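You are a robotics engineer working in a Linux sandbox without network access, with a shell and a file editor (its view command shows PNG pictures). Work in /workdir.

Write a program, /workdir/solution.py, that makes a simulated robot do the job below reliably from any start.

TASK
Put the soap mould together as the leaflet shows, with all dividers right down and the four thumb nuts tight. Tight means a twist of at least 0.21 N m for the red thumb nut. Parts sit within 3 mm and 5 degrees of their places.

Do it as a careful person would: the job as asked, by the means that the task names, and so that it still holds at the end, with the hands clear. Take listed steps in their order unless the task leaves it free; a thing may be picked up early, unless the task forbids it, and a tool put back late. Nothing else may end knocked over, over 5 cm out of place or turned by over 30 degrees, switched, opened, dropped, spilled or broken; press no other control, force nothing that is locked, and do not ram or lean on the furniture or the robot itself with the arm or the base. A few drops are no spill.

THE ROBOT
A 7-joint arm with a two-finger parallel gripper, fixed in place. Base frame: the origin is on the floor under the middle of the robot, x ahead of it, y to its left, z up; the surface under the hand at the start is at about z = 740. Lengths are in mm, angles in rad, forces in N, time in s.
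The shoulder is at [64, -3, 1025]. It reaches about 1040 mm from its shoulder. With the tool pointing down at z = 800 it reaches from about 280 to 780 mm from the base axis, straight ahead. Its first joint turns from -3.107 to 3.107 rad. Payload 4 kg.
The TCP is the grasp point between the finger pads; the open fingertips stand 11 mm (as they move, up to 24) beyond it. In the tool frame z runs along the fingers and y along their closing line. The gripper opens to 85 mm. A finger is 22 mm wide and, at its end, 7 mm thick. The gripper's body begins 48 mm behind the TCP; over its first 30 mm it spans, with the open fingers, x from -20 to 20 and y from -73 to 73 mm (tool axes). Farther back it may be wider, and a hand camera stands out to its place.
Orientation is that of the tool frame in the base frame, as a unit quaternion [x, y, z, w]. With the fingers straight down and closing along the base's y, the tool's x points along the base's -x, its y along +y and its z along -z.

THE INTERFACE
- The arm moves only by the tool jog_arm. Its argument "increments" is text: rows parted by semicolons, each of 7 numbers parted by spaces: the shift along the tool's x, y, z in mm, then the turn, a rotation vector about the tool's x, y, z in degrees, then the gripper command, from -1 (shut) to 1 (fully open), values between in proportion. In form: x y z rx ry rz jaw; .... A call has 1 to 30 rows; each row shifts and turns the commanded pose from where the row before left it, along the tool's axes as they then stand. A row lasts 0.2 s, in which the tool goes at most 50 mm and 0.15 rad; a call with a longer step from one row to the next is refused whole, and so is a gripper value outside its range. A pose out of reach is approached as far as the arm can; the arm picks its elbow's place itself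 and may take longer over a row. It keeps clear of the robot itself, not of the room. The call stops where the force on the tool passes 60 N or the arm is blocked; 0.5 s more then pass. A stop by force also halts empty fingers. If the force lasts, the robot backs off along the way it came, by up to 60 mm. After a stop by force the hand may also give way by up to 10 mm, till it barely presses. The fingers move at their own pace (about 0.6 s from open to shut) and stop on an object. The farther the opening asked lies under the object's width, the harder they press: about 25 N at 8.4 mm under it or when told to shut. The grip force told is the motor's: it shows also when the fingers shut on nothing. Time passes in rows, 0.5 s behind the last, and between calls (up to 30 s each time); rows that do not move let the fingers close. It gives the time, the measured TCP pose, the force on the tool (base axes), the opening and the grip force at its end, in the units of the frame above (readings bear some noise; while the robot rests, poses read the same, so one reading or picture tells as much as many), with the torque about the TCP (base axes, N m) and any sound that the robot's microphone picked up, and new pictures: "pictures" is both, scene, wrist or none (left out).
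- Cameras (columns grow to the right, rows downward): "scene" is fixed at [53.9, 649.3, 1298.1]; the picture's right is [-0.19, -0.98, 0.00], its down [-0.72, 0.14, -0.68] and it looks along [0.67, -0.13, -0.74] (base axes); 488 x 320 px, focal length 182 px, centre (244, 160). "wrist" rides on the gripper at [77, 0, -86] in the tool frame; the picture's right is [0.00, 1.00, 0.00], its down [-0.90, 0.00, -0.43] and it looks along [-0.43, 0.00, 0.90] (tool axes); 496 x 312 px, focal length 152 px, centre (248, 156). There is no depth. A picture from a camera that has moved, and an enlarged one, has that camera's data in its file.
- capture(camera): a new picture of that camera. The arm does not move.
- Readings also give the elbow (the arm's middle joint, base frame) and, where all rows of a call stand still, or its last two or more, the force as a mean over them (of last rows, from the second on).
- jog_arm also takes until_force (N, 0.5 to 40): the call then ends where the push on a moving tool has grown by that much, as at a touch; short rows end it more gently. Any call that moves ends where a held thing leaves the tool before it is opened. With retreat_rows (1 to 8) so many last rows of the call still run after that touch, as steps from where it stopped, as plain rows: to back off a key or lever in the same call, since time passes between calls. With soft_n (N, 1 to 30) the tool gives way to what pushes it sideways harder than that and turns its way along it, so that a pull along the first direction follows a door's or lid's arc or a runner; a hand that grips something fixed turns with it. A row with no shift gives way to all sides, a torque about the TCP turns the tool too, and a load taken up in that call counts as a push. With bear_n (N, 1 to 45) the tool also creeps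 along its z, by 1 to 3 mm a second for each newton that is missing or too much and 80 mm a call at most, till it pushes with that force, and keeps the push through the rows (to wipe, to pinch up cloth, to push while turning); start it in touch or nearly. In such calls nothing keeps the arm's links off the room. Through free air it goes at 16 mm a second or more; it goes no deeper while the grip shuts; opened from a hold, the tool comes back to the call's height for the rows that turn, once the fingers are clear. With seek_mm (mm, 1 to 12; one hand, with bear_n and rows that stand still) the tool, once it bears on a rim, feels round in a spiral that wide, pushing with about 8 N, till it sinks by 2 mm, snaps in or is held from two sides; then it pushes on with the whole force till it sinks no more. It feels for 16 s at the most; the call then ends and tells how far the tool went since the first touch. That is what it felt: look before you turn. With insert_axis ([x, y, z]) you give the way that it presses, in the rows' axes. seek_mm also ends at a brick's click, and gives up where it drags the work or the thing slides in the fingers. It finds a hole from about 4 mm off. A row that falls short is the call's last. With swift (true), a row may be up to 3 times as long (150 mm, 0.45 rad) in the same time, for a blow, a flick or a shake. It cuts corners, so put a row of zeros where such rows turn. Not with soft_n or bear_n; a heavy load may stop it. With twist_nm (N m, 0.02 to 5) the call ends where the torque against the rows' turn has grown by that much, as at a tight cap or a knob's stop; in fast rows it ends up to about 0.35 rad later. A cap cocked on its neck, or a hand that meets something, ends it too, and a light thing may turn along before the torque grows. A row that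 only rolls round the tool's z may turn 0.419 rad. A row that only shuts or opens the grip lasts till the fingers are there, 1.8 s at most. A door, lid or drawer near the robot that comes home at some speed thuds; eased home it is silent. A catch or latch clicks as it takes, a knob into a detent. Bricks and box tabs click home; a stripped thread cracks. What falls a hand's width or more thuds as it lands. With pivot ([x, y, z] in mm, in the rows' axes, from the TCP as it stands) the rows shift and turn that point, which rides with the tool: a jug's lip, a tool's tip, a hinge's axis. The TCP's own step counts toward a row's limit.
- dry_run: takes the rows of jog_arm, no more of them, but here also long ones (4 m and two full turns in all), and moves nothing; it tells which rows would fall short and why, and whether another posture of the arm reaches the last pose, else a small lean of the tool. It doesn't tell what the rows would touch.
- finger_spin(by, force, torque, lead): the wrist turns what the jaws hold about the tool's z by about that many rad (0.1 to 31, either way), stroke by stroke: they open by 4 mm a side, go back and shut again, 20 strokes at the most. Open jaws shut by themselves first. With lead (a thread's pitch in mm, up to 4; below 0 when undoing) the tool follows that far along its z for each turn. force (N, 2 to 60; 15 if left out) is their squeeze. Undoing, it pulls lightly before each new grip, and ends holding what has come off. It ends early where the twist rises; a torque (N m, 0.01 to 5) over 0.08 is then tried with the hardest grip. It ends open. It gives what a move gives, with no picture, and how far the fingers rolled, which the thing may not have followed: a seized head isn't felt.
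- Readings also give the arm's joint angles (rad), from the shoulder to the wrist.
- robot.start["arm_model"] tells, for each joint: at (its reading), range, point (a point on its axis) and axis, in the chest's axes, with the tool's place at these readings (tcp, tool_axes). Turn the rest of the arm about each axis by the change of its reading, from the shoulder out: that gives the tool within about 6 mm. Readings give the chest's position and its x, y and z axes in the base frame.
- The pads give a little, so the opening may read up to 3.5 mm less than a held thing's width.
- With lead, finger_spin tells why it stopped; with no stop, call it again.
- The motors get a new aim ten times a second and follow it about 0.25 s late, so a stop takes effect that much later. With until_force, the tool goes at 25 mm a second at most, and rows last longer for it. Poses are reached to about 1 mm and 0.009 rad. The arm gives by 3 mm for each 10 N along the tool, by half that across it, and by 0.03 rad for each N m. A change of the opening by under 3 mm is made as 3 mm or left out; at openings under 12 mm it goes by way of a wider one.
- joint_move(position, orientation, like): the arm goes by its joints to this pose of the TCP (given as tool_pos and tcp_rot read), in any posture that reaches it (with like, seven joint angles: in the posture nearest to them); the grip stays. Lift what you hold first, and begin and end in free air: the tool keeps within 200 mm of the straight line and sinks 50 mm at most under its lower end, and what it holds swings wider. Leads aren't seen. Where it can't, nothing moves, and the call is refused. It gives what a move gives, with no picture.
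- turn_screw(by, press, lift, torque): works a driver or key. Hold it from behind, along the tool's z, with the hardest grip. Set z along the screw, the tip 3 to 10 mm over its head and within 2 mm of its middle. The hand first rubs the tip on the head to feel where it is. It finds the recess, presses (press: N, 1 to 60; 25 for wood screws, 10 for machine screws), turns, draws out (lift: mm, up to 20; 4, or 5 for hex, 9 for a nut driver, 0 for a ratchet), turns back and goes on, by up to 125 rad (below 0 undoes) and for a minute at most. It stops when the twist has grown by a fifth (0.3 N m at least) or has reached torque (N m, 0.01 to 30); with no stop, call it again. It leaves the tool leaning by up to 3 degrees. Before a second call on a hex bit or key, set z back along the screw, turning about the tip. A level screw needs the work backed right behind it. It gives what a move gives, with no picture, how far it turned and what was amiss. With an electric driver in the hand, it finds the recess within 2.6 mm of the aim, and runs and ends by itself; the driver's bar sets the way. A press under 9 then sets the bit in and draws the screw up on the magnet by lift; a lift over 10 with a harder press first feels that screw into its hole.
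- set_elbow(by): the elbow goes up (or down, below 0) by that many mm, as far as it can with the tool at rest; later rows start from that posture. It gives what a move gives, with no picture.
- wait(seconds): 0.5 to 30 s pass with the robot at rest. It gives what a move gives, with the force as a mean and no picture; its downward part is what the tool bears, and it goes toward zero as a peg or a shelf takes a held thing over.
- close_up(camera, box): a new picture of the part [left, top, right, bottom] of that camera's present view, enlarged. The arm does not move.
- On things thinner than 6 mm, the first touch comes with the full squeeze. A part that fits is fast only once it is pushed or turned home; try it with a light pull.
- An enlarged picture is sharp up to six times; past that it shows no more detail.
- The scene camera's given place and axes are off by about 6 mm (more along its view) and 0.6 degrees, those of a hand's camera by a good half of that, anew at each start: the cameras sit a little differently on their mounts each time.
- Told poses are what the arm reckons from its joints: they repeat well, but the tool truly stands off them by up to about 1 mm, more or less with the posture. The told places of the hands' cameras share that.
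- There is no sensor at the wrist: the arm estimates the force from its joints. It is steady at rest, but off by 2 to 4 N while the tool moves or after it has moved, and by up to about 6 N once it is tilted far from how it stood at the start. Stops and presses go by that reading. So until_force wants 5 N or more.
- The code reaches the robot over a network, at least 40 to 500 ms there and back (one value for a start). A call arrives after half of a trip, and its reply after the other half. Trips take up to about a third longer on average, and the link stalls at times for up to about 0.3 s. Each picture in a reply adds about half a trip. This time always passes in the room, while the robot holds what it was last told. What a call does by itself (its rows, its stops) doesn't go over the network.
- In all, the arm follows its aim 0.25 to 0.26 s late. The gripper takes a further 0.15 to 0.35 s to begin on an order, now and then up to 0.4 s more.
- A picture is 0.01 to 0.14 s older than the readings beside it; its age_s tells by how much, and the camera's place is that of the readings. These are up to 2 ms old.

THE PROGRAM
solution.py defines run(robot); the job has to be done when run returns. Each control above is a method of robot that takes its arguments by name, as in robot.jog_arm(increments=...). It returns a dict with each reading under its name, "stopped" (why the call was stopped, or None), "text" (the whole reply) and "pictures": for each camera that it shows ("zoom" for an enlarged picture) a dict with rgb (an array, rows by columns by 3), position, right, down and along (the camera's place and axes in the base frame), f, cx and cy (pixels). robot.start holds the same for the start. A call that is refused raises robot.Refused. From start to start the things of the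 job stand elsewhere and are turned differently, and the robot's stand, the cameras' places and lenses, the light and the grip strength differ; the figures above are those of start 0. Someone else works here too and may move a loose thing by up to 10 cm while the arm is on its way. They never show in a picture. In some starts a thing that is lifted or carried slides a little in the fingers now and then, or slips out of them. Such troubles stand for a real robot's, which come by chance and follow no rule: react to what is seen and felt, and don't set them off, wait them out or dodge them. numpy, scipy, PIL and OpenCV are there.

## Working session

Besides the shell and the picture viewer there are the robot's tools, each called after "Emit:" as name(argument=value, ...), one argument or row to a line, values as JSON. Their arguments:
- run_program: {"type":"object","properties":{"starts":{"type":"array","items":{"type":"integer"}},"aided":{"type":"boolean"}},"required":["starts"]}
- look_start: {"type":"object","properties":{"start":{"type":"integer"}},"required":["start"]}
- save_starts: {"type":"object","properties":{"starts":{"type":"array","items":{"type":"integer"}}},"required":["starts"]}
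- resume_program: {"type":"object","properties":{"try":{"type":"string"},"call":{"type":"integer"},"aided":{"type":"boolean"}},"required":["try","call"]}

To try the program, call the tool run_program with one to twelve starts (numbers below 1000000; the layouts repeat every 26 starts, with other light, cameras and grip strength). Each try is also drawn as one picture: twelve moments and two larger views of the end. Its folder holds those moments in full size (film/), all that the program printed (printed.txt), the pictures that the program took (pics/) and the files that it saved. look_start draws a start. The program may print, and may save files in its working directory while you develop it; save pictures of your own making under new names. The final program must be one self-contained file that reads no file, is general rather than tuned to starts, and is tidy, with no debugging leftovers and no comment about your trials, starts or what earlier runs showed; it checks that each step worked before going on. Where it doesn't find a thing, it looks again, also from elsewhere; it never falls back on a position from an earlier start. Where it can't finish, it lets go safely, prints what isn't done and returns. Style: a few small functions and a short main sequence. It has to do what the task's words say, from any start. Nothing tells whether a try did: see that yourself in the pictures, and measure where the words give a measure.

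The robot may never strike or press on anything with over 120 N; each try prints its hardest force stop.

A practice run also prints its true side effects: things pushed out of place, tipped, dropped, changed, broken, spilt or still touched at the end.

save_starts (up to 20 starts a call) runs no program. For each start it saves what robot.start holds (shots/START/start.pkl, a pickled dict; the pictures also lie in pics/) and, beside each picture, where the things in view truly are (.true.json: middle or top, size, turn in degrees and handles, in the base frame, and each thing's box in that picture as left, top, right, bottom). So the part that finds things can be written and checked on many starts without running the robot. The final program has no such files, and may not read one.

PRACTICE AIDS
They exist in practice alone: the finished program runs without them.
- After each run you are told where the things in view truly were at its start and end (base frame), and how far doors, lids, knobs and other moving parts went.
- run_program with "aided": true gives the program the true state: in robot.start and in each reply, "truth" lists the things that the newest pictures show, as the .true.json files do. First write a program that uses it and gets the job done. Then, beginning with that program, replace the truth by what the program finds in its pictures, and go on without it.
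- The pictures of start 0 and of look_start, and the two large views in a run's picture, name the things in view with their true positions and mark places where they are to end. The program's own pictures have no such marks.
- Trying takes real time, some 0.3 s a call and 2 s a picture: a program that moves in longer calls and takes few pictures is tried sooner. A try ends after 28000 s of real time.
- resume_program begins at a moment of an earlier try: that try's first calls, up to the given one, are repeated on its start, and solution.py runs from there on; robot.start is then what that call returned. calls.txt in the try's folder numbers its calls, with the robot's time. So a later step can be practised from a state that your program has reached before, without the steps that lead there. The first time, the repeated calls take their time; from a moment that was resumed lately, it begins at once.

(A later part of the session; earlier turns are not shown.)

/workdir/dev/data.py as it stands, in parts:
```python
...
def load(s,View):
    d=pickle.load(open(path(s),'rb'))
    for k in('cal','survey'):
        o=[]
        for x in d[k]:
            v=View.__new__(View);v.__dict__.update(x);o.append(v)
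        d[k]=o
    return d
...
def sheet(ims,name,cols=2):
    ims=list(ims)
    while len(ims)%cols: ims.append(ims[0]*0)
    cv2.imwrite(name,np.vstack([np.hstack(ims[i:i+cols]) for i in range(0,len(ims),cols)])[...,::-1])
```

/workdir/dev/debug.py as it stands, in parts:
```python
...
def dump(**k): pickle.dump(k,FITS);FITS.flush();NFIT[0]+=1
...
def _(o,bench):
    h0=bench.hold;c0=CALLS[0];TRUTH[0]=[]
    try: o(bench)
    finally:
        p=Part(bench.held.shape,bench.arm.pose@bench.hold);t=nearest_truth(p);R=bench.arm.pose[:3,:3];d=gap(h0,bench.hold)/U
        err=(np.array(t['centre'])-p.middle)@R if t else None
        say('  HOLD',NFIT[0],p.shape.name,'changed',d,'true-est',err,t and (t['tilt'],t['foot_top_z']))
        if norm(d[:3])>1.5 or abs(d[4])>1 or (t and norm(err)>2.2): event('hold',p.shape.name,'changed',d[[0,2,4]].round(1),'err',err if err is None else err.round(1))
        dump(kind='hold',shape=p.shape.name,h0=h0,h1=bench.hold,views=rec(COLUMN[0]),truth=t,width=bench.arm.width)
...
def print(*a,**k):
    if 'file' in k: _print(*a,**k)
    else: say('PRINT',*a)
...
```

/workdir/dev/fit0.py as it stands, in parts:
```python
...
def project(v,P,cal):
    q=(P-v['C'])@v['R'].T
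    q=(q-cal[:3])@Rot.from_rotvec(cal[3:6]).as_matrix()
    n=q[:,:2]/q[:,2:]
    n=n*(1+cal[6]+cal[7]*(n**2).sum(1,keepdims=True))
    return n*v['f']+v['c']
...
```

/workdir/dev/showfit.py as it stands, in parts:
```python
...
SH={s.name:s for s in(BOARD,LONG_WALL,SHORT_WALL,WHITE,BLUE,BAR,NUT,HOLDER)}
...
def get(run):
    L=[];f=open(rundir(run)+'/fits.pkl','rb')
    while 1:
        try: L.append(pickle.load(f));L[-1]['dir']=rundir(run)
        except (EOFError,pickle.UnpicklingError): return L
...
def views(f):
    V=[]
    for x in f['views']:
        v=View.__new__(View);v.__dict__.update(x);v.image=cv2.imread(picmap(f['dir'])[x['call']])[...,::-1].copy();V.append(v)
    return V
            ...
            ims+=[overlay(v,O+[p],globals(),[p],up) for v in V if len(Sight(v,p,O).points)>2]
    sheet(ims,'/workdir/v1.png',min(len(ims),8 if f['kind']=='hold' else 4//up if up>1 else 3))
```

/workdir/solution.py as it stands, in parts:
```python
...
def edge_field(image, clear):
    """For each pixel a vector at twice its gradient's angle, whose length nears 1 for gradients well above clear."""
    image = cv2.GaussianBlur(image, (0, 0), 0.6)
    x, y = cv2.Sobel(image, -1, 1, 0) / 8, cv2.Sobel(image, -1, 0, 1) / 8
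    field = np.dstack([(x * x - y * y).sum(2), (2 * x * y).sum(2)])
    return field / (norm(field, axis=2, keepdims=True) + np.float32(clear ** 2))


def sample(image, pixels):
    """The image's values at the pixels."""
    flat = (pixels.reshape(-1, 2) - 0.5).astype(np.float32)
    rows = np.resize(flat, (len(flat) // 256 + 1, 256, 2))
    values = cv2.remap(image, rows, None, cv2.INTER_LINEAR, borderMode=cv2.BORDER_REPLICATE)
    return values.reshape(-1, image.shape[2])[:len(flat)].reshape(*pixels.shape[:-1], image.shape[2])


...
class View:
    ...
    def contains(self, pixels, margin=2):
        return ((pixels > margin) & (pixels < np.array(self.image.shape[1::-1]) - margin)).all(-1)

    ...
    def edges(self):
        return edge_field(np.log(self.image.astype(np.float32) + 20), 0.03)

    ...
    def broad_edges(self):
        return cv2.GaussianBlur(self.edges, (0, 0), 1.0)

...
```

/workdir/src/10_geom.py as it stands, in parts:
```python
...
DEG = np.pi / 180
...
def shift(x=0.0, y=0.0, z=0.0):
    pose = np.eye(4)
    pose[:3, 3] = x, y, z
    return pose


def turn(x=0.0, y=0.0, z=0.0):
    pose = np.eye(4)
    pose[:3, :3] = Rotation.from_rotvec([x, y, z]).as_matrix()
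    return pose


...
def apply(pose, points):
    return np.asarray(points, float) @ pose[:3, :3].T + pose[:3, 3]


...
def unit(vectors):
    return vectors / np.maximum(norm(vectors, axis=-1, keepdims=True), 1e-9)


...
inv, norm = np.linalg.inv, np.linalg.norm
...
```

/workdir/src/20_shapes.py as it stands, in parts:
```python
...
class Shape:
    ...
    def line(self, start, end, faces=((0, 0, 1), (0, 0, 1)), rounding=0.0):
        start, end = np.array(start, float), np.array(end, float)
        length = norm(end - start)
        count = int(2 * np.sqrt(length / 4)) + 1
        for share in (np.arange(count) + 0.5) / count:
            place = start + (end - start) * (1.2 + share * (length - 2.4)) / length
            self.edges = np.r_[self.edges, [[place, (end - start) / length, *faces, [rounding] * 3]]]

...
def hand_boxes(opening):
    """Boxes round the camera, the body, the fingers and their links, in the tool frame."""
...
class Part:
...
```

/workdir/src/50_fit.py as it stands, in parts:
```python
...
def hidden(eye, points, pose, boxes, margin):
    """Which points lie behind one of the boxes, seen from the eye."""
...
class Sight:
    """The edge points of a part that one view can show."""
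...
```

```bash
cd /workdir; sed -n 1,80p /tmp/src_old/30_arm.py; ls runs | tail -20; du -sh runs; df -h /workdir | tail -1
```

```text
# ---------------------------------------------------------------- the arm

class Arm:
    """Moves the tool to absolute poses and keeps track of the pose that the robot is aiming at."""

    def __init__(self, robot):
        self.robot = robot
        self.read(robot.start)
        self.aim, self.samples, self.jaw = self.pose, 1, 85.0
        model = robot.start["arm_model"]
        joints = np.array(model["point"]) + robot.start["chest position"]
        self.shoulder = np.r_[joints[0, :2], joints[1, 2]]
        self.hand_length = norm(joints[5] - robot.start["chest position"] - model["tcp"])
        upper, fore = norm(joints[3] - joints[1]), norm(joints[5] - joints[3])
        folded = np.sqrt(upper ** 2 + fore ** 2 + 2 * upper * fore * np.cos(model["range"][3][1]))
        self.span = folded + 8, upper + fore - 3

    def read(self, reply):
        self.reply = reply
        self.pose = shift(*reply["tool_pos"]) @ turn(*Rotation.from_quat(reply["tcp_rot"]).as_rotvec())
        self.width = reply["grip_width"]
        self.force = np.array(reply["force"])

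    def resync(self):
        self.aim, self.samples = self.pose, 1

    def excess(self, pose):
        """How far the wrist would lie beyond (+) or inside (-) its reach at this tool pose."""
        distance = norm(apply(pose, [0, 0, -self.hand_length]) - self.shoulder)
        return distance - np.clip(distance, *self.span)

    def bearing(self, point):
        return np.arctan2(point[1] - self.shoulder[1], point[0] - self.shoulder[0])

    def in_reach(self, pose, pivot=None):
        """The pose, leant about the pivot as little as brings it into reach."""
        pivot = pose[:3, 3] if pivot is None else pivot
        about = shift(*pivot) @ turn(z=self.bearing(pivot))
        side = np.sign(self.excess(pose))
        for _ in range(200):
            if self.excess(pose) * side <= 0:
                break
            pose = about @ turn(y=-side * 0.25 * DEG) @ inv(about) @ pose
        return pose

    def follow(self, poses, step=40.0, free=True, **options):
        """Goes through the poses in straight lines. Returns whether a force ended the move."""
        path = [self.aim]
        for pose in poses:
            start, six = path[-1], gap(path[-1], pose)
            count = int(max(norm(six[:3]) / step, norm(six[3:]) / 0.13)) + 1
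            path += [blend(start, pose, (i + 1) / count) for i in range(count)]
        path += [path[-1]] * 2
        for first in range(0, len(path) - 1, 30):
            leg = path[first:first + 31]
            rows = [np.r_[gap(a, b) / [1, 1, 1, DEG, DEG, DEG], self.jaw / 42.5 - 1] for a, b in zip(leg, leg[1:])]
            text = ";".join(" ".join(f"{value:.4f}" for value in row) for row in rows)
            self.read(self.robot.jog_arm(increments=text, **options))
            if self.reply["stopped"]:
                self.stopped_on(leg)
                return True
            self.aim = leg[-1]
        if "bear_n" in options or "soft_n" in options:
            self.resync()
        elif free:
            self.samples = min(self.samples + 1, 8)
            missed = norm(gap(self.aim, self.pose)[:3]) > 2.5
            self.aim = blend(self.aim, self.pose, 1 if missed else 1 / self.samples)
        return False

    def stopped_on(self, leg):
        """After a touch the robot aims at the place on its path that it has got to."""
        if "as much as was asked" not in self.reply["stopped"]:
            return self.resync()
        fine = [blend(a, b, share) for a, b in zip(leg, leg[1:]) for share in np.linspace(0, 1, 21)]
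        self.aim = min(fine, key=lambda pose: norm(gap(pose, self.pose) * [1, 1, 1, 50, 50, 50]))

    def go(self, *poses, **options):
        """A move through free air."""
013_start17
013_start18
013_start19
013_start20
013_start21
013_start22
013_start23
013_start24
013_start25
014_start3
015_start3
016_start3
017_start0
017_start1
017_start2
017_start4
017_start5
017_start7
018_start3
018_start7
1.4G	runs
/dev/vda        252G  2.8G   79G   4% /
```

```bash
cd /workdir; grep -E "HOLD|PLACED|PART" runs/018_start7/log.txt | cut -c1-190 | head -80
```

```text
[70 c54] PART 0 long wall
[107 c74]   HOLD 24 long wall changed [ 0.1   0.01 -0.07 -0.    0.08  0.  ] true-est [ 0.32  0.11 -0.81] (0, [871.0, 922.0])
[111 c80]   HOLD 27 long wall changed [ 0.38  0.01  0.08 -0.    0.14  0.  ] true-est [ 0.14 -0.04 -0.94] (0, [846.0, 897.0])
[133 c92]   HOLD 30 long wall changed [-0.35  0.03  0.25  0.   -0.01  0.  ] true-est [-0.46 -0.22 -0.09] (0, [761.0, 811.0])
[137 c97]   HOLD 32 long wall changed [ 0.03 -0.05  0.02  0.    0.09  0.02] true-est [-0.22  0.53  0.23] (0, [760.0, 811.0])
[148 c109] PLACED 0 long wall True [ 0.12  0.63  0.05  0.05 -0.03  0.03] [760.0, 810.0]
[148 c109] PART 1 long wall
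[180 c128]   HOLD 40 long wall changed [-0.55  0.   -0.73 -0.    0.14  0.  ] true-est [-0.29 -0.07  0.46] (1, [866.0, 922.0])
[184 c134]   HOLD 43 long wall changed [ 0.23  0.02 -0.11 -0.01  1.77  0.01] true-est [-0.58 -0.08 -0.01] (1, [843.0, 897.0])
[205 c146]   HOLD 46 long wall changed [ 0.1  -0.06 -0.52 -0.    0.07 -0.02] true-est [-0.52  0.33 -0.43] (0, [760.0, 810.0])
[220 c159] PLACED 1 long wall True [ 0.3  -0.52  0.05 -0.4  -0.06  0.07] [760.0, 810.0]
[220 c159] PART 2 short wall
[246 c177]   HOLD 55 short wall changed [-0.22 -0.01  0.17 -0.   -0.13 -0.  ] true-est [-0.62  0.3  -0.28] (0, [870.0, 920.0])
[251 c183]   HOLD 60 short wall changed [-0.01  0.    0.01 -0.   -0.    0.  ] true-est [ 0.03 -0.18  0.03] (0, [820.0, 870.0])
[269 c196]   HOLD 65 short wall changed [ 0.23 -0.03  0.    0.   -0.14  0.  ] true-est [0.09 0.36 0.53] (0, [760.0, 811.0])
[278 c208] PLACED 2 short wall True [ 0.12  0.18  0.24 -0.22 -0.16  0.63] [760.0, 810.0]
[278 c208] PART 3 short wall
[304 c226]   HOLD 75 short wall changed [ 0.38 -0.01  0.14 -0.   -0.02  0.  ] true-est [-0.02 -0.27 -0.58] (0, [871.0, 921.0])
[309 c232]   HOLD 80 short wall changed [ 0.01 -0.02 -0.08 -0.   -0.07  0.  ] true-est [ 0.33  0.09 -0.76] (0, [821.0, 871.0])
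[326 c245]   HOLD 85 short wall changed [-0.26  0.04  0.13  0.    0.18 -0.  ] true-est [-0.28  0.02 -0.32] (0, [760.0, 810.0])
[335 c257] PLACED 3 short wall True [-0.52  0.2   0.16  0.05  0.02  0.33] [760.0, 810.0]
[335 c257] PART 4 white divider
[363 c276]   HOLD 96 white divider changed [-0.44 -0.03 -5.41  0.   -0.03 -0.  ] true-est [-0.55  0.22 -1.78] (3, [862.0, 920.0])
[368 c282]   HOLD 101 white divider changed [-0.01 -0.03  0.15  0.    0.04  0.  ] true-est [-0.26  0.03 -1.18] (3, [817.0, 874.0])
[386 c295]   HOLD 106 white divider changed [ 0.65  0.01 -0.44  0.   -0.03 -0.  ] true-est [-0.39  0.37 -2.06] (2, [760.0, 816.0])
[390 c300]   HOLD 108 white divider changed [-0.65  0.01  0.29  0.   -0.04  0.  ] true-est [-0.82 -0.51 -2.03] (2, [760.0, 815.0])
[394 c305]   HOLD 110 white divider changed [0.08 0.03 0.18 0.   0.1  0.  ] true-est [-1.09  0.21 -1.16] (2, [760.0, 815.0])
[398 c310]   HOLD 112 white divider changed [-0.87  0.    0.28  0.   -0.09  0.  ] true-est [-1.39 -0.46 -1.44] (2, [760.0, 816.0])
[402 c315]   HOLD 114 white divider changed [ 0.79 -0.01 -0.08  0.    0.02 -0.  ] true-est [-0.82  0.13 -1.18] (2, [760.0, 814.0])
[406 c320]   HOLD 116 white divider changed [ 0.39  0.   -0.2   0.    0.17 -0.  ] true-est [-0.29  0.01 -2.04] (2, [760.0, 815.0])
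[409 c325]   HOLD 118 white divider changed [-0.89 -0.01  0.5   0.   -0.09 -0.  ] true-est [-1.36 -0.15 -0.8 ] (2, [760.0, 815.0])
[414 c330]   HOLD 120 white divider changed [-1.55 -0.01  0.61  0.   -0.11  0.01] true-est [-2.51  0.35  0.27] (2, [760.0, 815.0])
[418 c335]   HOLD 122 white divider changed [ 0.11 -0.01  0.14  0.   -0.07 -0.01] true-est [-2.27  0.21 -0.25] (2, [760.0, 814.0])
[422 c340]   HOLD 124 white divider changed [ 0.   -0.    0.06  0.   -0.01 -0.01] true-est [-2.66  0.01  0.18] (2, [760.0, 814.0])
[426 c345]   HOLD 126 white divider changed [ 0.34  0.02  0.15  0.   -0.01  0.01] true-est [-2.28  0.16  0.11] (1, [760.0, 812.0])
[434 c350]   HOLD 128 white divider changed [ 1.67 -0.06 -0.3  -0.   -0.09  0.01] true-est [-1.02  0.06 -1.03] (2, [806.0, 857.0])
[483 c395] PART 4 white divider
[514 c414]   HOLD 144 white divider changed [ 0.11  0.   -0.27  0.    0.25 -0.02] true-est [-0.92  0.28 -0.55] (0, [869.0, 918.0])
[520 c420]   HOLD 149 white divider changed [-0.05  0.04  0.16  0.    0.06 -0.  ] true-est [-0.66  0.26 -0.06] (0, [821.0, 869.0])
[538 c433]   HOLD 154 white divider changed [ 0.42  0.03 -0.34  0.    0.02 -0.  ] true-est [-0.21 -0.22 -0.41] (0, [760.0, 808.0])
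[550 c445] PLACED 4 white divider True [ 0.89 -0.23 -0.06 -0.09  0.23  0.24] [760.0, 808.0]
[550 c445] PART 5 white divider
[580 c464]   HOLD 166 white divider changed [-0.15 -0.05 -3.58 -0.   -0.06  0.01] true-est [ 0.36 -0.4  -1.14] (1, [867.0, 917.0])
[585 c470]   HOLD 171 white divider changed [-0.05 -0.03  0.03  0.   -0.04  0.01] true-est [ 0.82 -0.07 -0.97] (0, [820.0, 869.0])
[602 c481]   HOLD 176 white divider changed [ 0.68 -0.03  0.21  0.   -0.01 -0.  ] true-est [-1.09  0.12  2.4 ] (1, [760.0, 811.0])
[607 c486]   HOLD 178 white divider changed [-0.4  -0.04 -0.58 -0.   -0.    0.01] true-est [-0.54 -0.09  1.6 ] (0, [760.0, 808.0])
[611 c491]   HOLD 180 white divider changed [-0.35 -0.   -1.54  0.   -0.06 -0.  ] true-est [-0.03  0.18  0.05] (0, [760.0, 808.0])
[623 c503] PLACED 5 white divider True [-0.08  0.14  0.06 -0.44 -0.08  0.02] [760.0, 808.0]
[623 c503] PART 6 blue divider
[652 c521]   HOLD 193 blue divider changed [-0.25 -0.   -0.08 -0.   -0.04  0.01] true-est [ 0.34  0.46 -1.06] (0, [873.0, 921.0])
[658 c526]   HOLD 200 blue divider changed [ 0.56  0.01  0.3  -0.    0.05  0.  ] true-est [-0.36  0.2   0.04] (0, [820.0, 868.0])
[676 c539]   HOLD 207 blue divider changed [-0.3  -0.04 -0.03 -0.    0.07  0.  ] true-est [-0.24 -0.08 -0.49] (0, [761.0, 809.0])
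[685 c551] PLACED 6 blue divider True [-0.4   0.28  0.1  -0.22  0.04 -0.17] [760.0, 808.0]
[685 c551] PART 7 blue divider
[716 c570]   HOLD 221 blue divider changed [ 0.2  -0.02  0.38 -0.   -0.04  0.  ] true-est [ 0.26  0.48 -0.73] (0, [872.0, 921.0])
[721 c575]   HOLD 228 blue divider changed [-0.52 -0.02  0.18  0.   -0.    0.  ] true-est [-0.85  0.27 -0.05] (0, [819.0, 868.0])
[739 c588]   HOLD 235 blue divider changed [ 0.33 -0.   -0.15 -0.   -0.06  0.  ] true-est [-0.51  0.17 -0.39] (0, [760.0, 808.0])
[748 c600] PLACED 7 blue divider True [ 0.55 -0.06  0.23 -0.1  -0.13 -0.05] [760.0, 808.0]
[748 c600] PART 8 clamp bar
[774 c619]   HOLD 250 clamp bar changed [0.06 0.04 0.07 0.   0.02 0.  ] true-est [-0.17  0.1   0.02] (1, [872.0, 885.0])
[778 c627]   HOLD 253 clamp bar changed [-0.01 -0.01  0.05  0.   -0.06  0.  ] true-est [ 0.48  0.11 -0.43] (1, [846.0, 858.0])
[792 c640]   HOLD 256 clamp bar changed [ 0.01 -0.03 -0.05  0.   -0.01  0.  ] true-est [ 0.5   0.24 -0.37] (0, [811.0, 823.0])
[800 c652] PLACED 8 clamp bar True [-0.41  0.32  0.17  0.56 -0.11  0.14] [810.0, 822.0]
[800 c652] PART 9 clamp bar
[837 c673]   HOLD 272 clamp bar changed [-0.1   0.03  0.32  0.   -0.03 -0.01] true-est [-0.49  0.33 -0.2 ] (0, [871.0, 883.0])
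[841 c681]   HOLD 275 clamp bar changed [ 0.05  0.04  0.13  0.    0.06 -0.  ] true-est [-0.32  0.65 -0.87] (0, [845.0, 858.0])
[855 c694]   HOLD 278 clamp bar changed [-0.04  0.04 -0.23  0.   -0.03 -0.  ] true-est [ 0.6   0.11 -0.29] (0, [810.0, 822.0])
[864 c706] PLACED 9 clamp bar True [-0.08 -0.11  0.01 -0.09  0.04  0.22] [810.0, 822.0]
```

```bash
cd /workdir/dev; cat > strips.py <<'E'
from showfit import *
# strips.py RUN idx... : centre columns, narrow, with the predicted cross edges
ims=[]
for a in sys.argv[1:]:
    if '_' in a: L=get(a);continue
    f=L[int(a.rstrip('b'))];V=views(f)
    pose=V[0].tool@f['h0' if 'b' in a else 'h1'] if f['kind']=='hold' else f['p1']
    p=Part(SH[f['shape']],pose);col=[]
    for v in V:
        im=v.image.copy();s=Sight(v,p,[p])
        for px,al in zip(s.pixels,s.along):
            if abs(al[0])>.7: cv2.line(im,(190,int(px[1])),(200,int(px[1])),(255,0,0),1)
        col.append(im[:,188:308])
    c=np.vstack(col);cv2.putText(c,a,(2,15),0,.5,(255,255,0),1);ims.append(c)
sheet(ims,'/workdir/v1.png',len(ims))
E
python - <<'E'
from showfit import *
for run in('018_start7','018_start3'):
    L=get(run);print(run,[(i,f['shape'][:2]) for i,f in enumerate(L) if f['kind']=='fit' and len(f['others'])==0 and f['shape']!='board' and f['span'][1]+f['span'][0]>1.9])
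E
python strips.py 018_start7 94 96 101 106 142 144 164 166 171 176 191 193 200 207
```

```text
018_start7 [(22, 'lo'), (38, 'lo'), (53, 'sh'), (73, 'sh'), (94, 'wh'), (142, 'wh'), (164, 'wh'), (191, 'bl'), (219, 'bl'), (248, 'cl'), (270, 'cl')]
018_start3 [(22, 'lo'), (36, 'lo'), (51, 'sh'), (87, 'sh'), (107, 'sh'), (128, 'wh'), (150, 'wh'), (173, 'bl'), (201, 'bl'), (230, 'cl'), (252, 'cl')]
```

View /workdir/v1.png

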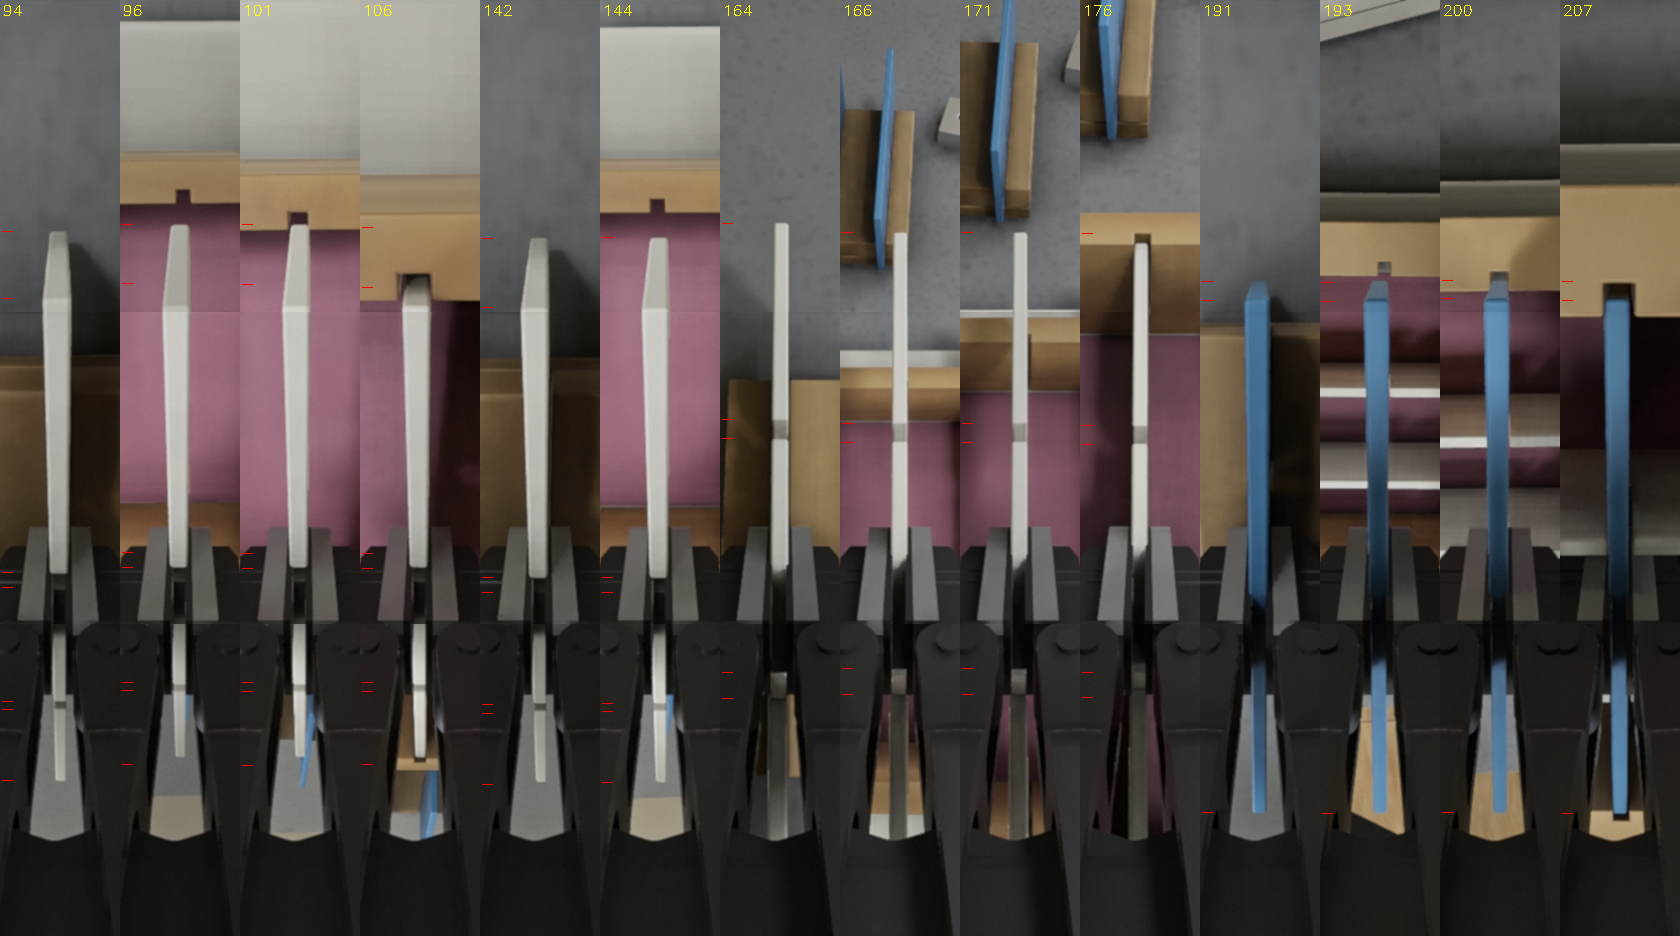

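```bash
cd /workdir/dev; cat > h1.py <<'E'
from showfit import *
import time
def est(V,shape,before,width,verbose=False):
    tool=V[0].tool;part=Part(shape,tool@before);eye=V[0].pose[:3,3]
    cross=shape.edges[abs(shape.edges[:,1]@before[1,:3])>0.9]
    pts=apply(tool@before,cross[:,0])
    faces=np.einsum('nij,nj->ni',cross[:,2:4],apply(inv(part.pose),eye)-cross[:,0]).max(1)>0
    shown=faces&~hidden(eye,pts,tool@before,shape.boxes,[-0.4]*3)&~hidden(eye,pts,tool,hand_boxes(width)[2:],[1,-.5,1])
    P=apply(before,cross[shown,0])
    best=np.zeros(3);out=[]
    xs,zs,ps=np.arange(-5,5.01,.25),np.arange(-4,16,.25),np.arange(-10,10.01,.25)
    G=np.array(list(itertools.product(xs,zs,ps)))
    c,s=np.cos(G[:,2]*DEG)[:,None],np.sin(G[:,2]*DEG)[:,None]
    Q=np.stack([c*P[:,0]+s*(P[:,2]-9)+G[:,:1],P[:,1]+0*c,-s*P[:,0]+c*(P[:,2]-9)+9+G[:,1:2]],-1)
    tot=np.zeros(len(G))
    for v in V:
        px=v.project(apply(tool,Q))[0];ins=v.contains(px)
        tot+=(np.maximum(-sample(v.broad_edges,px)[...,0],0)*ins).sum(1)
    tot/=len(P)
    i0=np.argmin(norm(G,axis=1));o=np.argsort(-tot);res=[]
    for i in o[:3000]:
        if all(norm(G[i]-G[j])>2 for j in res): res.append(i)
        if len(res)==3:break
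    return len(P),tot[i0],[(G[i].tolist(),round(tot[i],2)) for i in res]
if __name__=='__main__':
  for a in sys.argv[1:]:
    if '_' in a: L=get(a);continue
    f=L[int(a)];j=max(k for k in range(int(a)) if L[k]['kind']=='fit' and len(L[k]['others'])==0 and L[k]['span'][1]+L[k]['span'][0]>1.9)
    h=inv(L[j]['views'][0]['tool'])@L[j]['p1'];t=time.time()
    print(a,f['shape'],*est(views(f),SH[f['shape']],h,f['width']),'%.1f'%(time.time()-t))
E
python h1.py 018_start7 24 27 30 40 43 46 55 65 96 101 106 144 166 171 176 193 200 207 250 256; ls /workdir/runs/017_start7
```

```text
24 long wall 30 0.592364756266276 [([0.0, 0.25, 0.0], np.float64(0.61)), ([0.25, 2.5, 2.5], np.float64(0.46)), ([-3.5, 3.5, -2.5], np.float64(0.43))] 3.6
27 long wall 30 0.5898083527882894 [([-0.25, 0.0, 0.0], np.float64(0.61)), ([0.25, 2.0, 2.5], np.float64(0.46)), ([-3.5, 3.0, -2.5], np.float64(0.42))] 3.5
30 long wall 30 0.5356285572052002 [([-0.25, 0.0, 0.0], np.float64(0.57)), ([0.0, 2.25, 2.5], np.float64(0.45)), ([-3.5, 3.0, -2.5], np.float64(0.44))] 3.6
40 long wall 27 0.3624994997624998 [([-1.25, 1.25, -1.25], np.float64(0.61)), ([-2.0, 6.25, 2.0], np.float64(0.51)), ([-1.75, 4.0, 0.5], np.float64(0.44))] 2.5
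43 long wall 27 0.35588139295578003 [([-1.25, 1.0, -1.5], np.float64(0.62)), ([-2.0, 6.0, 1.75], np.float64(0.5)), ([-1.5, 2.75, -0.25], np.float64(0.44))] 2.6
46 long wall 27 0.3717189011750398 [([-1.0, 1.0, -2.0], np.float64(0.61)), ([-2.0, 6.25, 1.75], np.float64(0.48)), ([-4.25, 3.75, -7.5], np.float64(0.45))] 2.7
55 short wall 30 0.7240225394566854 [([-0.25, 0.25, 0.0], np.float64(0.74)), ([-2.0, -1.25, -5.0], np.float64(0.67)), ([-3.0, 7.75, -5.75], np.float64(0.64))] 2.9
65 short wall 30 0.6008610328038534 [([-0.25, 2.0, -8.25], np.float64(0.76)), ([-1.25, -1.75, -4.25], np.float64(0.74)), ([-2.0, 2.5, -6.25], np.float64(0.71))] 3.3
96 white divider 21 0.10567318594881467 [([0.25, 3.0, 3.0], np.float64(0.84)), ([2.25, 0.75, 3.5], np.float64(0.66)), ([-3.75, 7.25, 2.0], np.float64(0.62))] 3.1
101 white divider 21 0.09698088930564977 [([0.25, 3.0, 3.0], np.float64(0.84)), ([2.0, 1.0, 3.5], np.float64(0.73)), ([-1.25, 4.5, 2.75], np.float64(0.62))] 2.9
106 white divider 21 0.1579278821036929 [([2.25, 0.75, 3.5], np.float64(0.8)), ([0.25, 3.0, 3.0], np.float64(0.76)), ([3.5, -0.75, 4.0], np.float64(0.74))] 1.8
144 white divider 21 0.6247284752982003 [([0.0, 0.25, 0.25], np.float64(0.79)), ([1.75, -1.5, 0.75], np.float64(0.61)), ([-3.5, 8.0, -5.25], np.float64(0.57))] 2.0
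166 white divider 15 0.12749821543693543 [([-2.0, 2.75, -0.25], np.float64(0.89)), ([-1.0, 1.5, -1.5], np.float64(0.78)), ([-3.0, 4.25, 0.75], np.float64(0.72))] 1.7
171 white divider 15 0.24277856747309368 [([-2.0, 2.75, -0.25], np.float64(0.89)), ([-2.5, 3.75, 3.75], np.float64(0.87)), ([-2.5, 3.75, 6.0], np.float64(0.84))] 1.7
176 white divider 15 0.1940524697303772 [([-4.0, 6.0, -1.0], np.float64(0.9)), ([-4.25, 6.5, 1.5], np.float64(0.9)), ([-4.5, 7.25, 7.5], np.float64(0.83))] 2.0
193 blue divider 9 0.8955653243594699 [([-2.5, 7.0, -5.25], np.float64(0.94)), ([0.0, -0.5, 0.5], np.float64(0.93)), ([0.25, 10.25, -10.0], np.float64(0.93))] 1.6
200 blue divider 9 0.8842768404218886 [([-2.5, 7.0, -5.25], np.float64(0.94)), ([1.0, -3.25, 2.5], np.float64(0.93)), ([3.5, 0.75, -2.25], np.float64(0.93))] 1.2
207 blue divider 9 0.9543242189619277 [([0.0, 7.25, -8.75], np.float64(0.99)), ([-2.0, 4.75, -5.25], np.float64(0.99)), ([0.0, -1.25, -0.5], np.float64(0.99))] 1.2
250 clamp bar 18 0.8891904354095459 [([-0.5, -1.25, 1.0], np.float64(0.89)), ([0.25, 0.75, -0.5], np.float64(0.88)), ([1.0, 2.25, -1.75], np.float64(0.83))] 2.4
256 clamp bar 18 0.7314386897616916 [([0.25, 0.75, -0.5], np.float64(0.75)), ([-0.5, -1.0, 1.0], np.float64(0.73)), ([0.5, -2.0, -2.25], np.float64(0.73))] 2.8
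calls.txt
film
film.png
pics
printed.txt
solution.py
state0.pkl
state1.pkl
state2.pkl
state3.pkl
state4.pkl
state5.pkl
state6.pkl
```

```bash
cd /workdir/dev; cat > h2.py <<'E'
from showfit import *
import time
def scores(V,shape,before,width):
    tool=V[0].tool;eye=V[0].pose[:3,3]
    cross=shape.edges[abs(shape.edges[:,1]@before[1,:3])>0.9]
    pts=apply(tool@before,cross[:,0])
    faces=np.einsum('nij,nj->ni',cross[:,2:4],apply(inv(tool@before),eye)-cross[:,0]).max(1)>0
    shown=faces&~hidden(eye,pts,tool@before,shape.boxes,[-0.4]*3)&~hidden(eye,pts,tool,hand_boxes(width)[2:],[1,-.5,1])
    P=apply(before,cross[shown,0])
    down=unit(-tool[2,:3]*[1,0,1]);side=np.array([down[2],0,-down[0]])
    G=np.array(list(itertools.product(np.arange(-1.8,1.81,.3),np.arange(-1.5,18,.3),np.arange(-8,8.01,.4))))
    T=G[:,:1]*side+G[:,1:2]*down
    c,s=np.cos(G[:,2]*DEG)[:,None],np.sin(G[:,2]*DEG)[:,None]
    Q=np.stack([c*P[:,0]+s*(P[:,2]-9)+T[:,:1],P[:,1]+0*c,-s*P[:,0]+c*(P[:,2]-9)+9+T[:,2:]],-1)
    tot=np.zeros((3,len(G)))
    for v in V:
        px=v.project(apply(tool,Q))[0];ins=v.contains(px)
        L=np.log(v.image.astype(np.float32)+20)
        F=np.dstack([v.broad_edges[...,0],cv2.GaussianBlur(edge_field(L,.08),(0,0),1)[...,0],cv2.GaussianBlur(edge_field(np.log(v.image.astype(np.float32)+60),.03),(0,0),.7)[...,0]])
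        tot+=(np.maximum(-sample(F,px),0)*ins[...,None]).sum(1).T
    return G,tot/len(P),down,side
if __name__=='__main__':
  rng=np.random.default_rng(0);out=[]
  for run in sys.argv[1:]:
    L=get(run)
    for i,f in enumerate(L):
        if f['kind']!='hold' or not f['truth'] or f['truth']['foot_top_z'][0]<815: continue
        j=max(k for k in range(i) if L[k]['kind']=='fit' and len(L[k]['others'])==0 and L[k]['span'][1]+L[k]['span'][0]>1.9)
        h=inv(L[j]['views'][0]['tool'])@L[j]['p1'];V=views(f);sh=SH[f['shape']]
        G,S,down,side=scores(V,sh,h,f['width']);z=np.argmin(norm(G,axis=1))
        near=norm(G,axis=1)<.6
        if S[0][near].max()<.75*S[0].max(): print('changed',run,i,G[S.argmax(1)].round(1).tolist());continue
        out.append((f['shape'],np.zeros(3),S.astype(np.float16)))
        for k in range(2):
            d=np.array([rng.normal(0,.4),rng.uniform(1.5,8),rng.normal(0,2)])
            b=inv(shift(*(d[0]*side+d[1]*down+[0,0,9]))@turn(y=d[2]*DEG)@shift(z=-9))@h
            out.append((f['shape'],d,scores(V,sh,b,f['width'])[1].astype(np.float16)))
  pickle.dump((G,out),open('/tmp/h2.pkl','wb'))
E
time python h2.py 018_start7 018_start3
cat > h3.py <<'E'
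import pickle,numpy as np,itertools
G,out=pickle.load(open('/tmp/h2.pkl','rb'))
for k,(a,b,c,z) in itertools.product(range(3),[(0,0,0,0),(.03,.005,.005,.05),(.05,.003,.01,.1),(.08,.003,.015,.1),(.05,.003,.025,.1),(.1,.01,.03,.1)]):
    odds=1-a*G[:,0]**2-b*abs(G[:,1])-c*abs(G[:,2])-z*(np.linalg.norm(G,axis=1)>.6)
    R={}
    for n,d,S in out:
        e=G[np.argmax(S[k].astype(float)*odds)]-d
        R.setdefault((n[:2],bool(d.any())),[]).append(abs(e[0])<1 and abs(e[1])<1.5 and abs(e[2])<1.5)
    print(k,a,b,c,z,' '.join(f'{n}{"+" if m else "0"} {sum(v)}/{len(v)}' for (n,m),v in R.items()))
E
python h3.py
```

```text
changed 018_start7 40 [[-0.9, 1.5, -1.2], [-0.9, 1.5, -1.2], [-0.9, 1.2, -1.6]]
changed 018_start7 43 [[-0.9, 1.2, -1.6], [-0.9, 1.2, -1.6], [-0.9, 1.2, -1.6]]
changed 018_start7 96 [[-0.6, 3.3, 2.8], [-0.6, 3.0, 2.8], [-0.6, 3.3, 2.8]]
changed 018_start7 101 [[-0.6, 3.3, 2.8], [-0.6, 3.3, 2.8], [-0.6, 3.3, 2.8]]
changed 018_start7 166 [[0.3, 3.3, -0.4], [0.3, 3.3, -0.4], [0.3, 3.3, -0.4]]
changed 018_start7 171 [[0.3, 3.3, -0.4], [0.3, 3.3, -0.4], [0.3, 3.3, -0.4]]
changed 018_start3 58 [[-1.8, 3.0, -4.4], [-1.8, 3.0, -4.4], [-1.8, 3.0, -4.4]]
0 0 0 0 0 lo0 6/6 lo+ 12/12 sh0 6/9 sh+ 13/18 wh0 6/6 wh+ 12/12 bl0 8/8 bl+ 2/16 cl0 8/8 cl+ 16/16
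0 0.03 0.005 0.005 0.05 lo0 6/6 lo+ 12/12 sh0 8/9 sh+ 16/18 wh0 6/6 wh+ 12/12 bl0 8/8 bl+ 5/16 cl0 8/8 cl+ 16/16
0 0.05 0.003 0.01 0.1 lo0 6/6 lo+ 12/12 sh0 9/9 sh+ 16/18 wh0 6/6 wh+ 12/12 bl0 8/8 bl+ 6/16 cl0 8/8 cl+ 15/16
0 0.08 0.003 0.015 0.1 lo0 6/6 lo+ 12/12 sh0 9/9 sh+ 17/18 wh0 6/6 wh+ 12/12 bl0 8/8 bl+ 4/16 cl0 8/8 cl+ 14/16
0 0.05 0.003 0.025 0.1 lo0 6/6 lo+ 12/12 sh0 9/9 sh+ 16/18 wh0 6/6 wh+ 12/12 bl0 8/8 bl+ 5/16 cl0 8/8 cl+ 11/16
0 0.1 0.01 0.03 0.1 lo0 6/6 lo+ 12/12 sh0 9/9 sh+ 15/18 wh0 6/6 wh+ 12/12 bl0 8/8 bl+ 5/16 cl0 8/8 cl+ 10/16
1 0 0 0 0 lo0 6/6 lo+ 12/12 sh0 5/9 sh+ 12/18 wh0 6/6 wh+ 12/12 bl0 5/8 bl+ 2/16 cl0 7/8 cl+ 15/16
1 0.03 0.005 0.005 0.05 lo0 6/6 lo+ 12/12 sh0 8/9 sh+ 16/18 wh0 6/6 wh+ 12/12 bl0 8/8 bl+ 4/16 cl0 8/8 cl+ 15/16
1 0.05 0.003 0.01 0.1 lo0 6/6 lo+ 12/12 sh0 9/9 sh+ 16/18 wh0 6/6 wh+ 12/12 bl0 8/8 bl+ 4/16 cl0 8/8 cl+ 15/16
1 0.08 0.003 0.015 0.1 lo0 6/6 lo+ 12/12 sh0 9/9 sh+ 16/18 wh0 6/6 wh+ 12/12 bl0 8/8 bl+ 4/16 cl0 8/8 cl+ 13/16
1 0.05 0.003 0.025 0.1 lo0 6/6 lo+ 12/12 sh0 9/9 sh+ 16/18 wh0 6/6 wh+ 12/12 bl0 8/8 bl+ 5/16 cl0 8/8 cl+ 13/16
1 0.1 0.01 0.03 0.1 lo0 6/6 lo+ 12/12 sh0 9/9 sh+ 15/18 wh0 6/6 wh+ 12/12 bl0 8/8 bl+ 6/16 cl0 8/8 cl+ 12/16
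2 0 0 0 0 lo0 6/6 lo+ 12/12 sh0 6/9 sh+ 13/18 wh0 6/6 wh+ 12/12 bl0 8/8 bl+ 2/16 cl0 4/8 cl+ 16/16
2 0.03 0.005 0.005 0.05 lo0 6/6 lo+ 12/12 sh0 8/9 sh+ 16/18 wh0 6/6 wh+ 12/12 bl0 8/8 bl+ 4/16 cl0 8/8 cl+ 14/16
2 0.05 0.003 0.01 0.1 lo0 6/6 lo+ 12/12 sh0 9/9 sh+ 16/18 wh0 6/6 wh+ 12/12 bl0 8/8 bl+ 6/16 cl0 8/8 cl+ 14/16
2 0.08 0.003 0.015 0.1 lo0 6/6 lo+ 12/12 sh0 9/9 sh+ 16/18 wh0 6/6 wh+ 12/12 bl0 8/8 bl+ 6/16 cl0 8/8 cl+ 13/16
2 0.05 0.003 0.025 0.1 lo0 6/6 lo+ 12/12 sh0 9/9 sh+ 16/18 wh0 6/6 wh+ 12/12 bl0 8/8 bl+ 6/16 cl0 8/8 cl+ 12/16
2 0.1 0.01 0.03 0.1 lo0 6/6 lo+ 12/12 sh0 9/9 sh+ 16/18 wh0 6/6 wh+ 12/12 bl0 8/8 bl+ 5/16 cl0 8/8 cl+ 10/16
real	0m51.560s
user	0m40.230s
sys	0m2.927s
```

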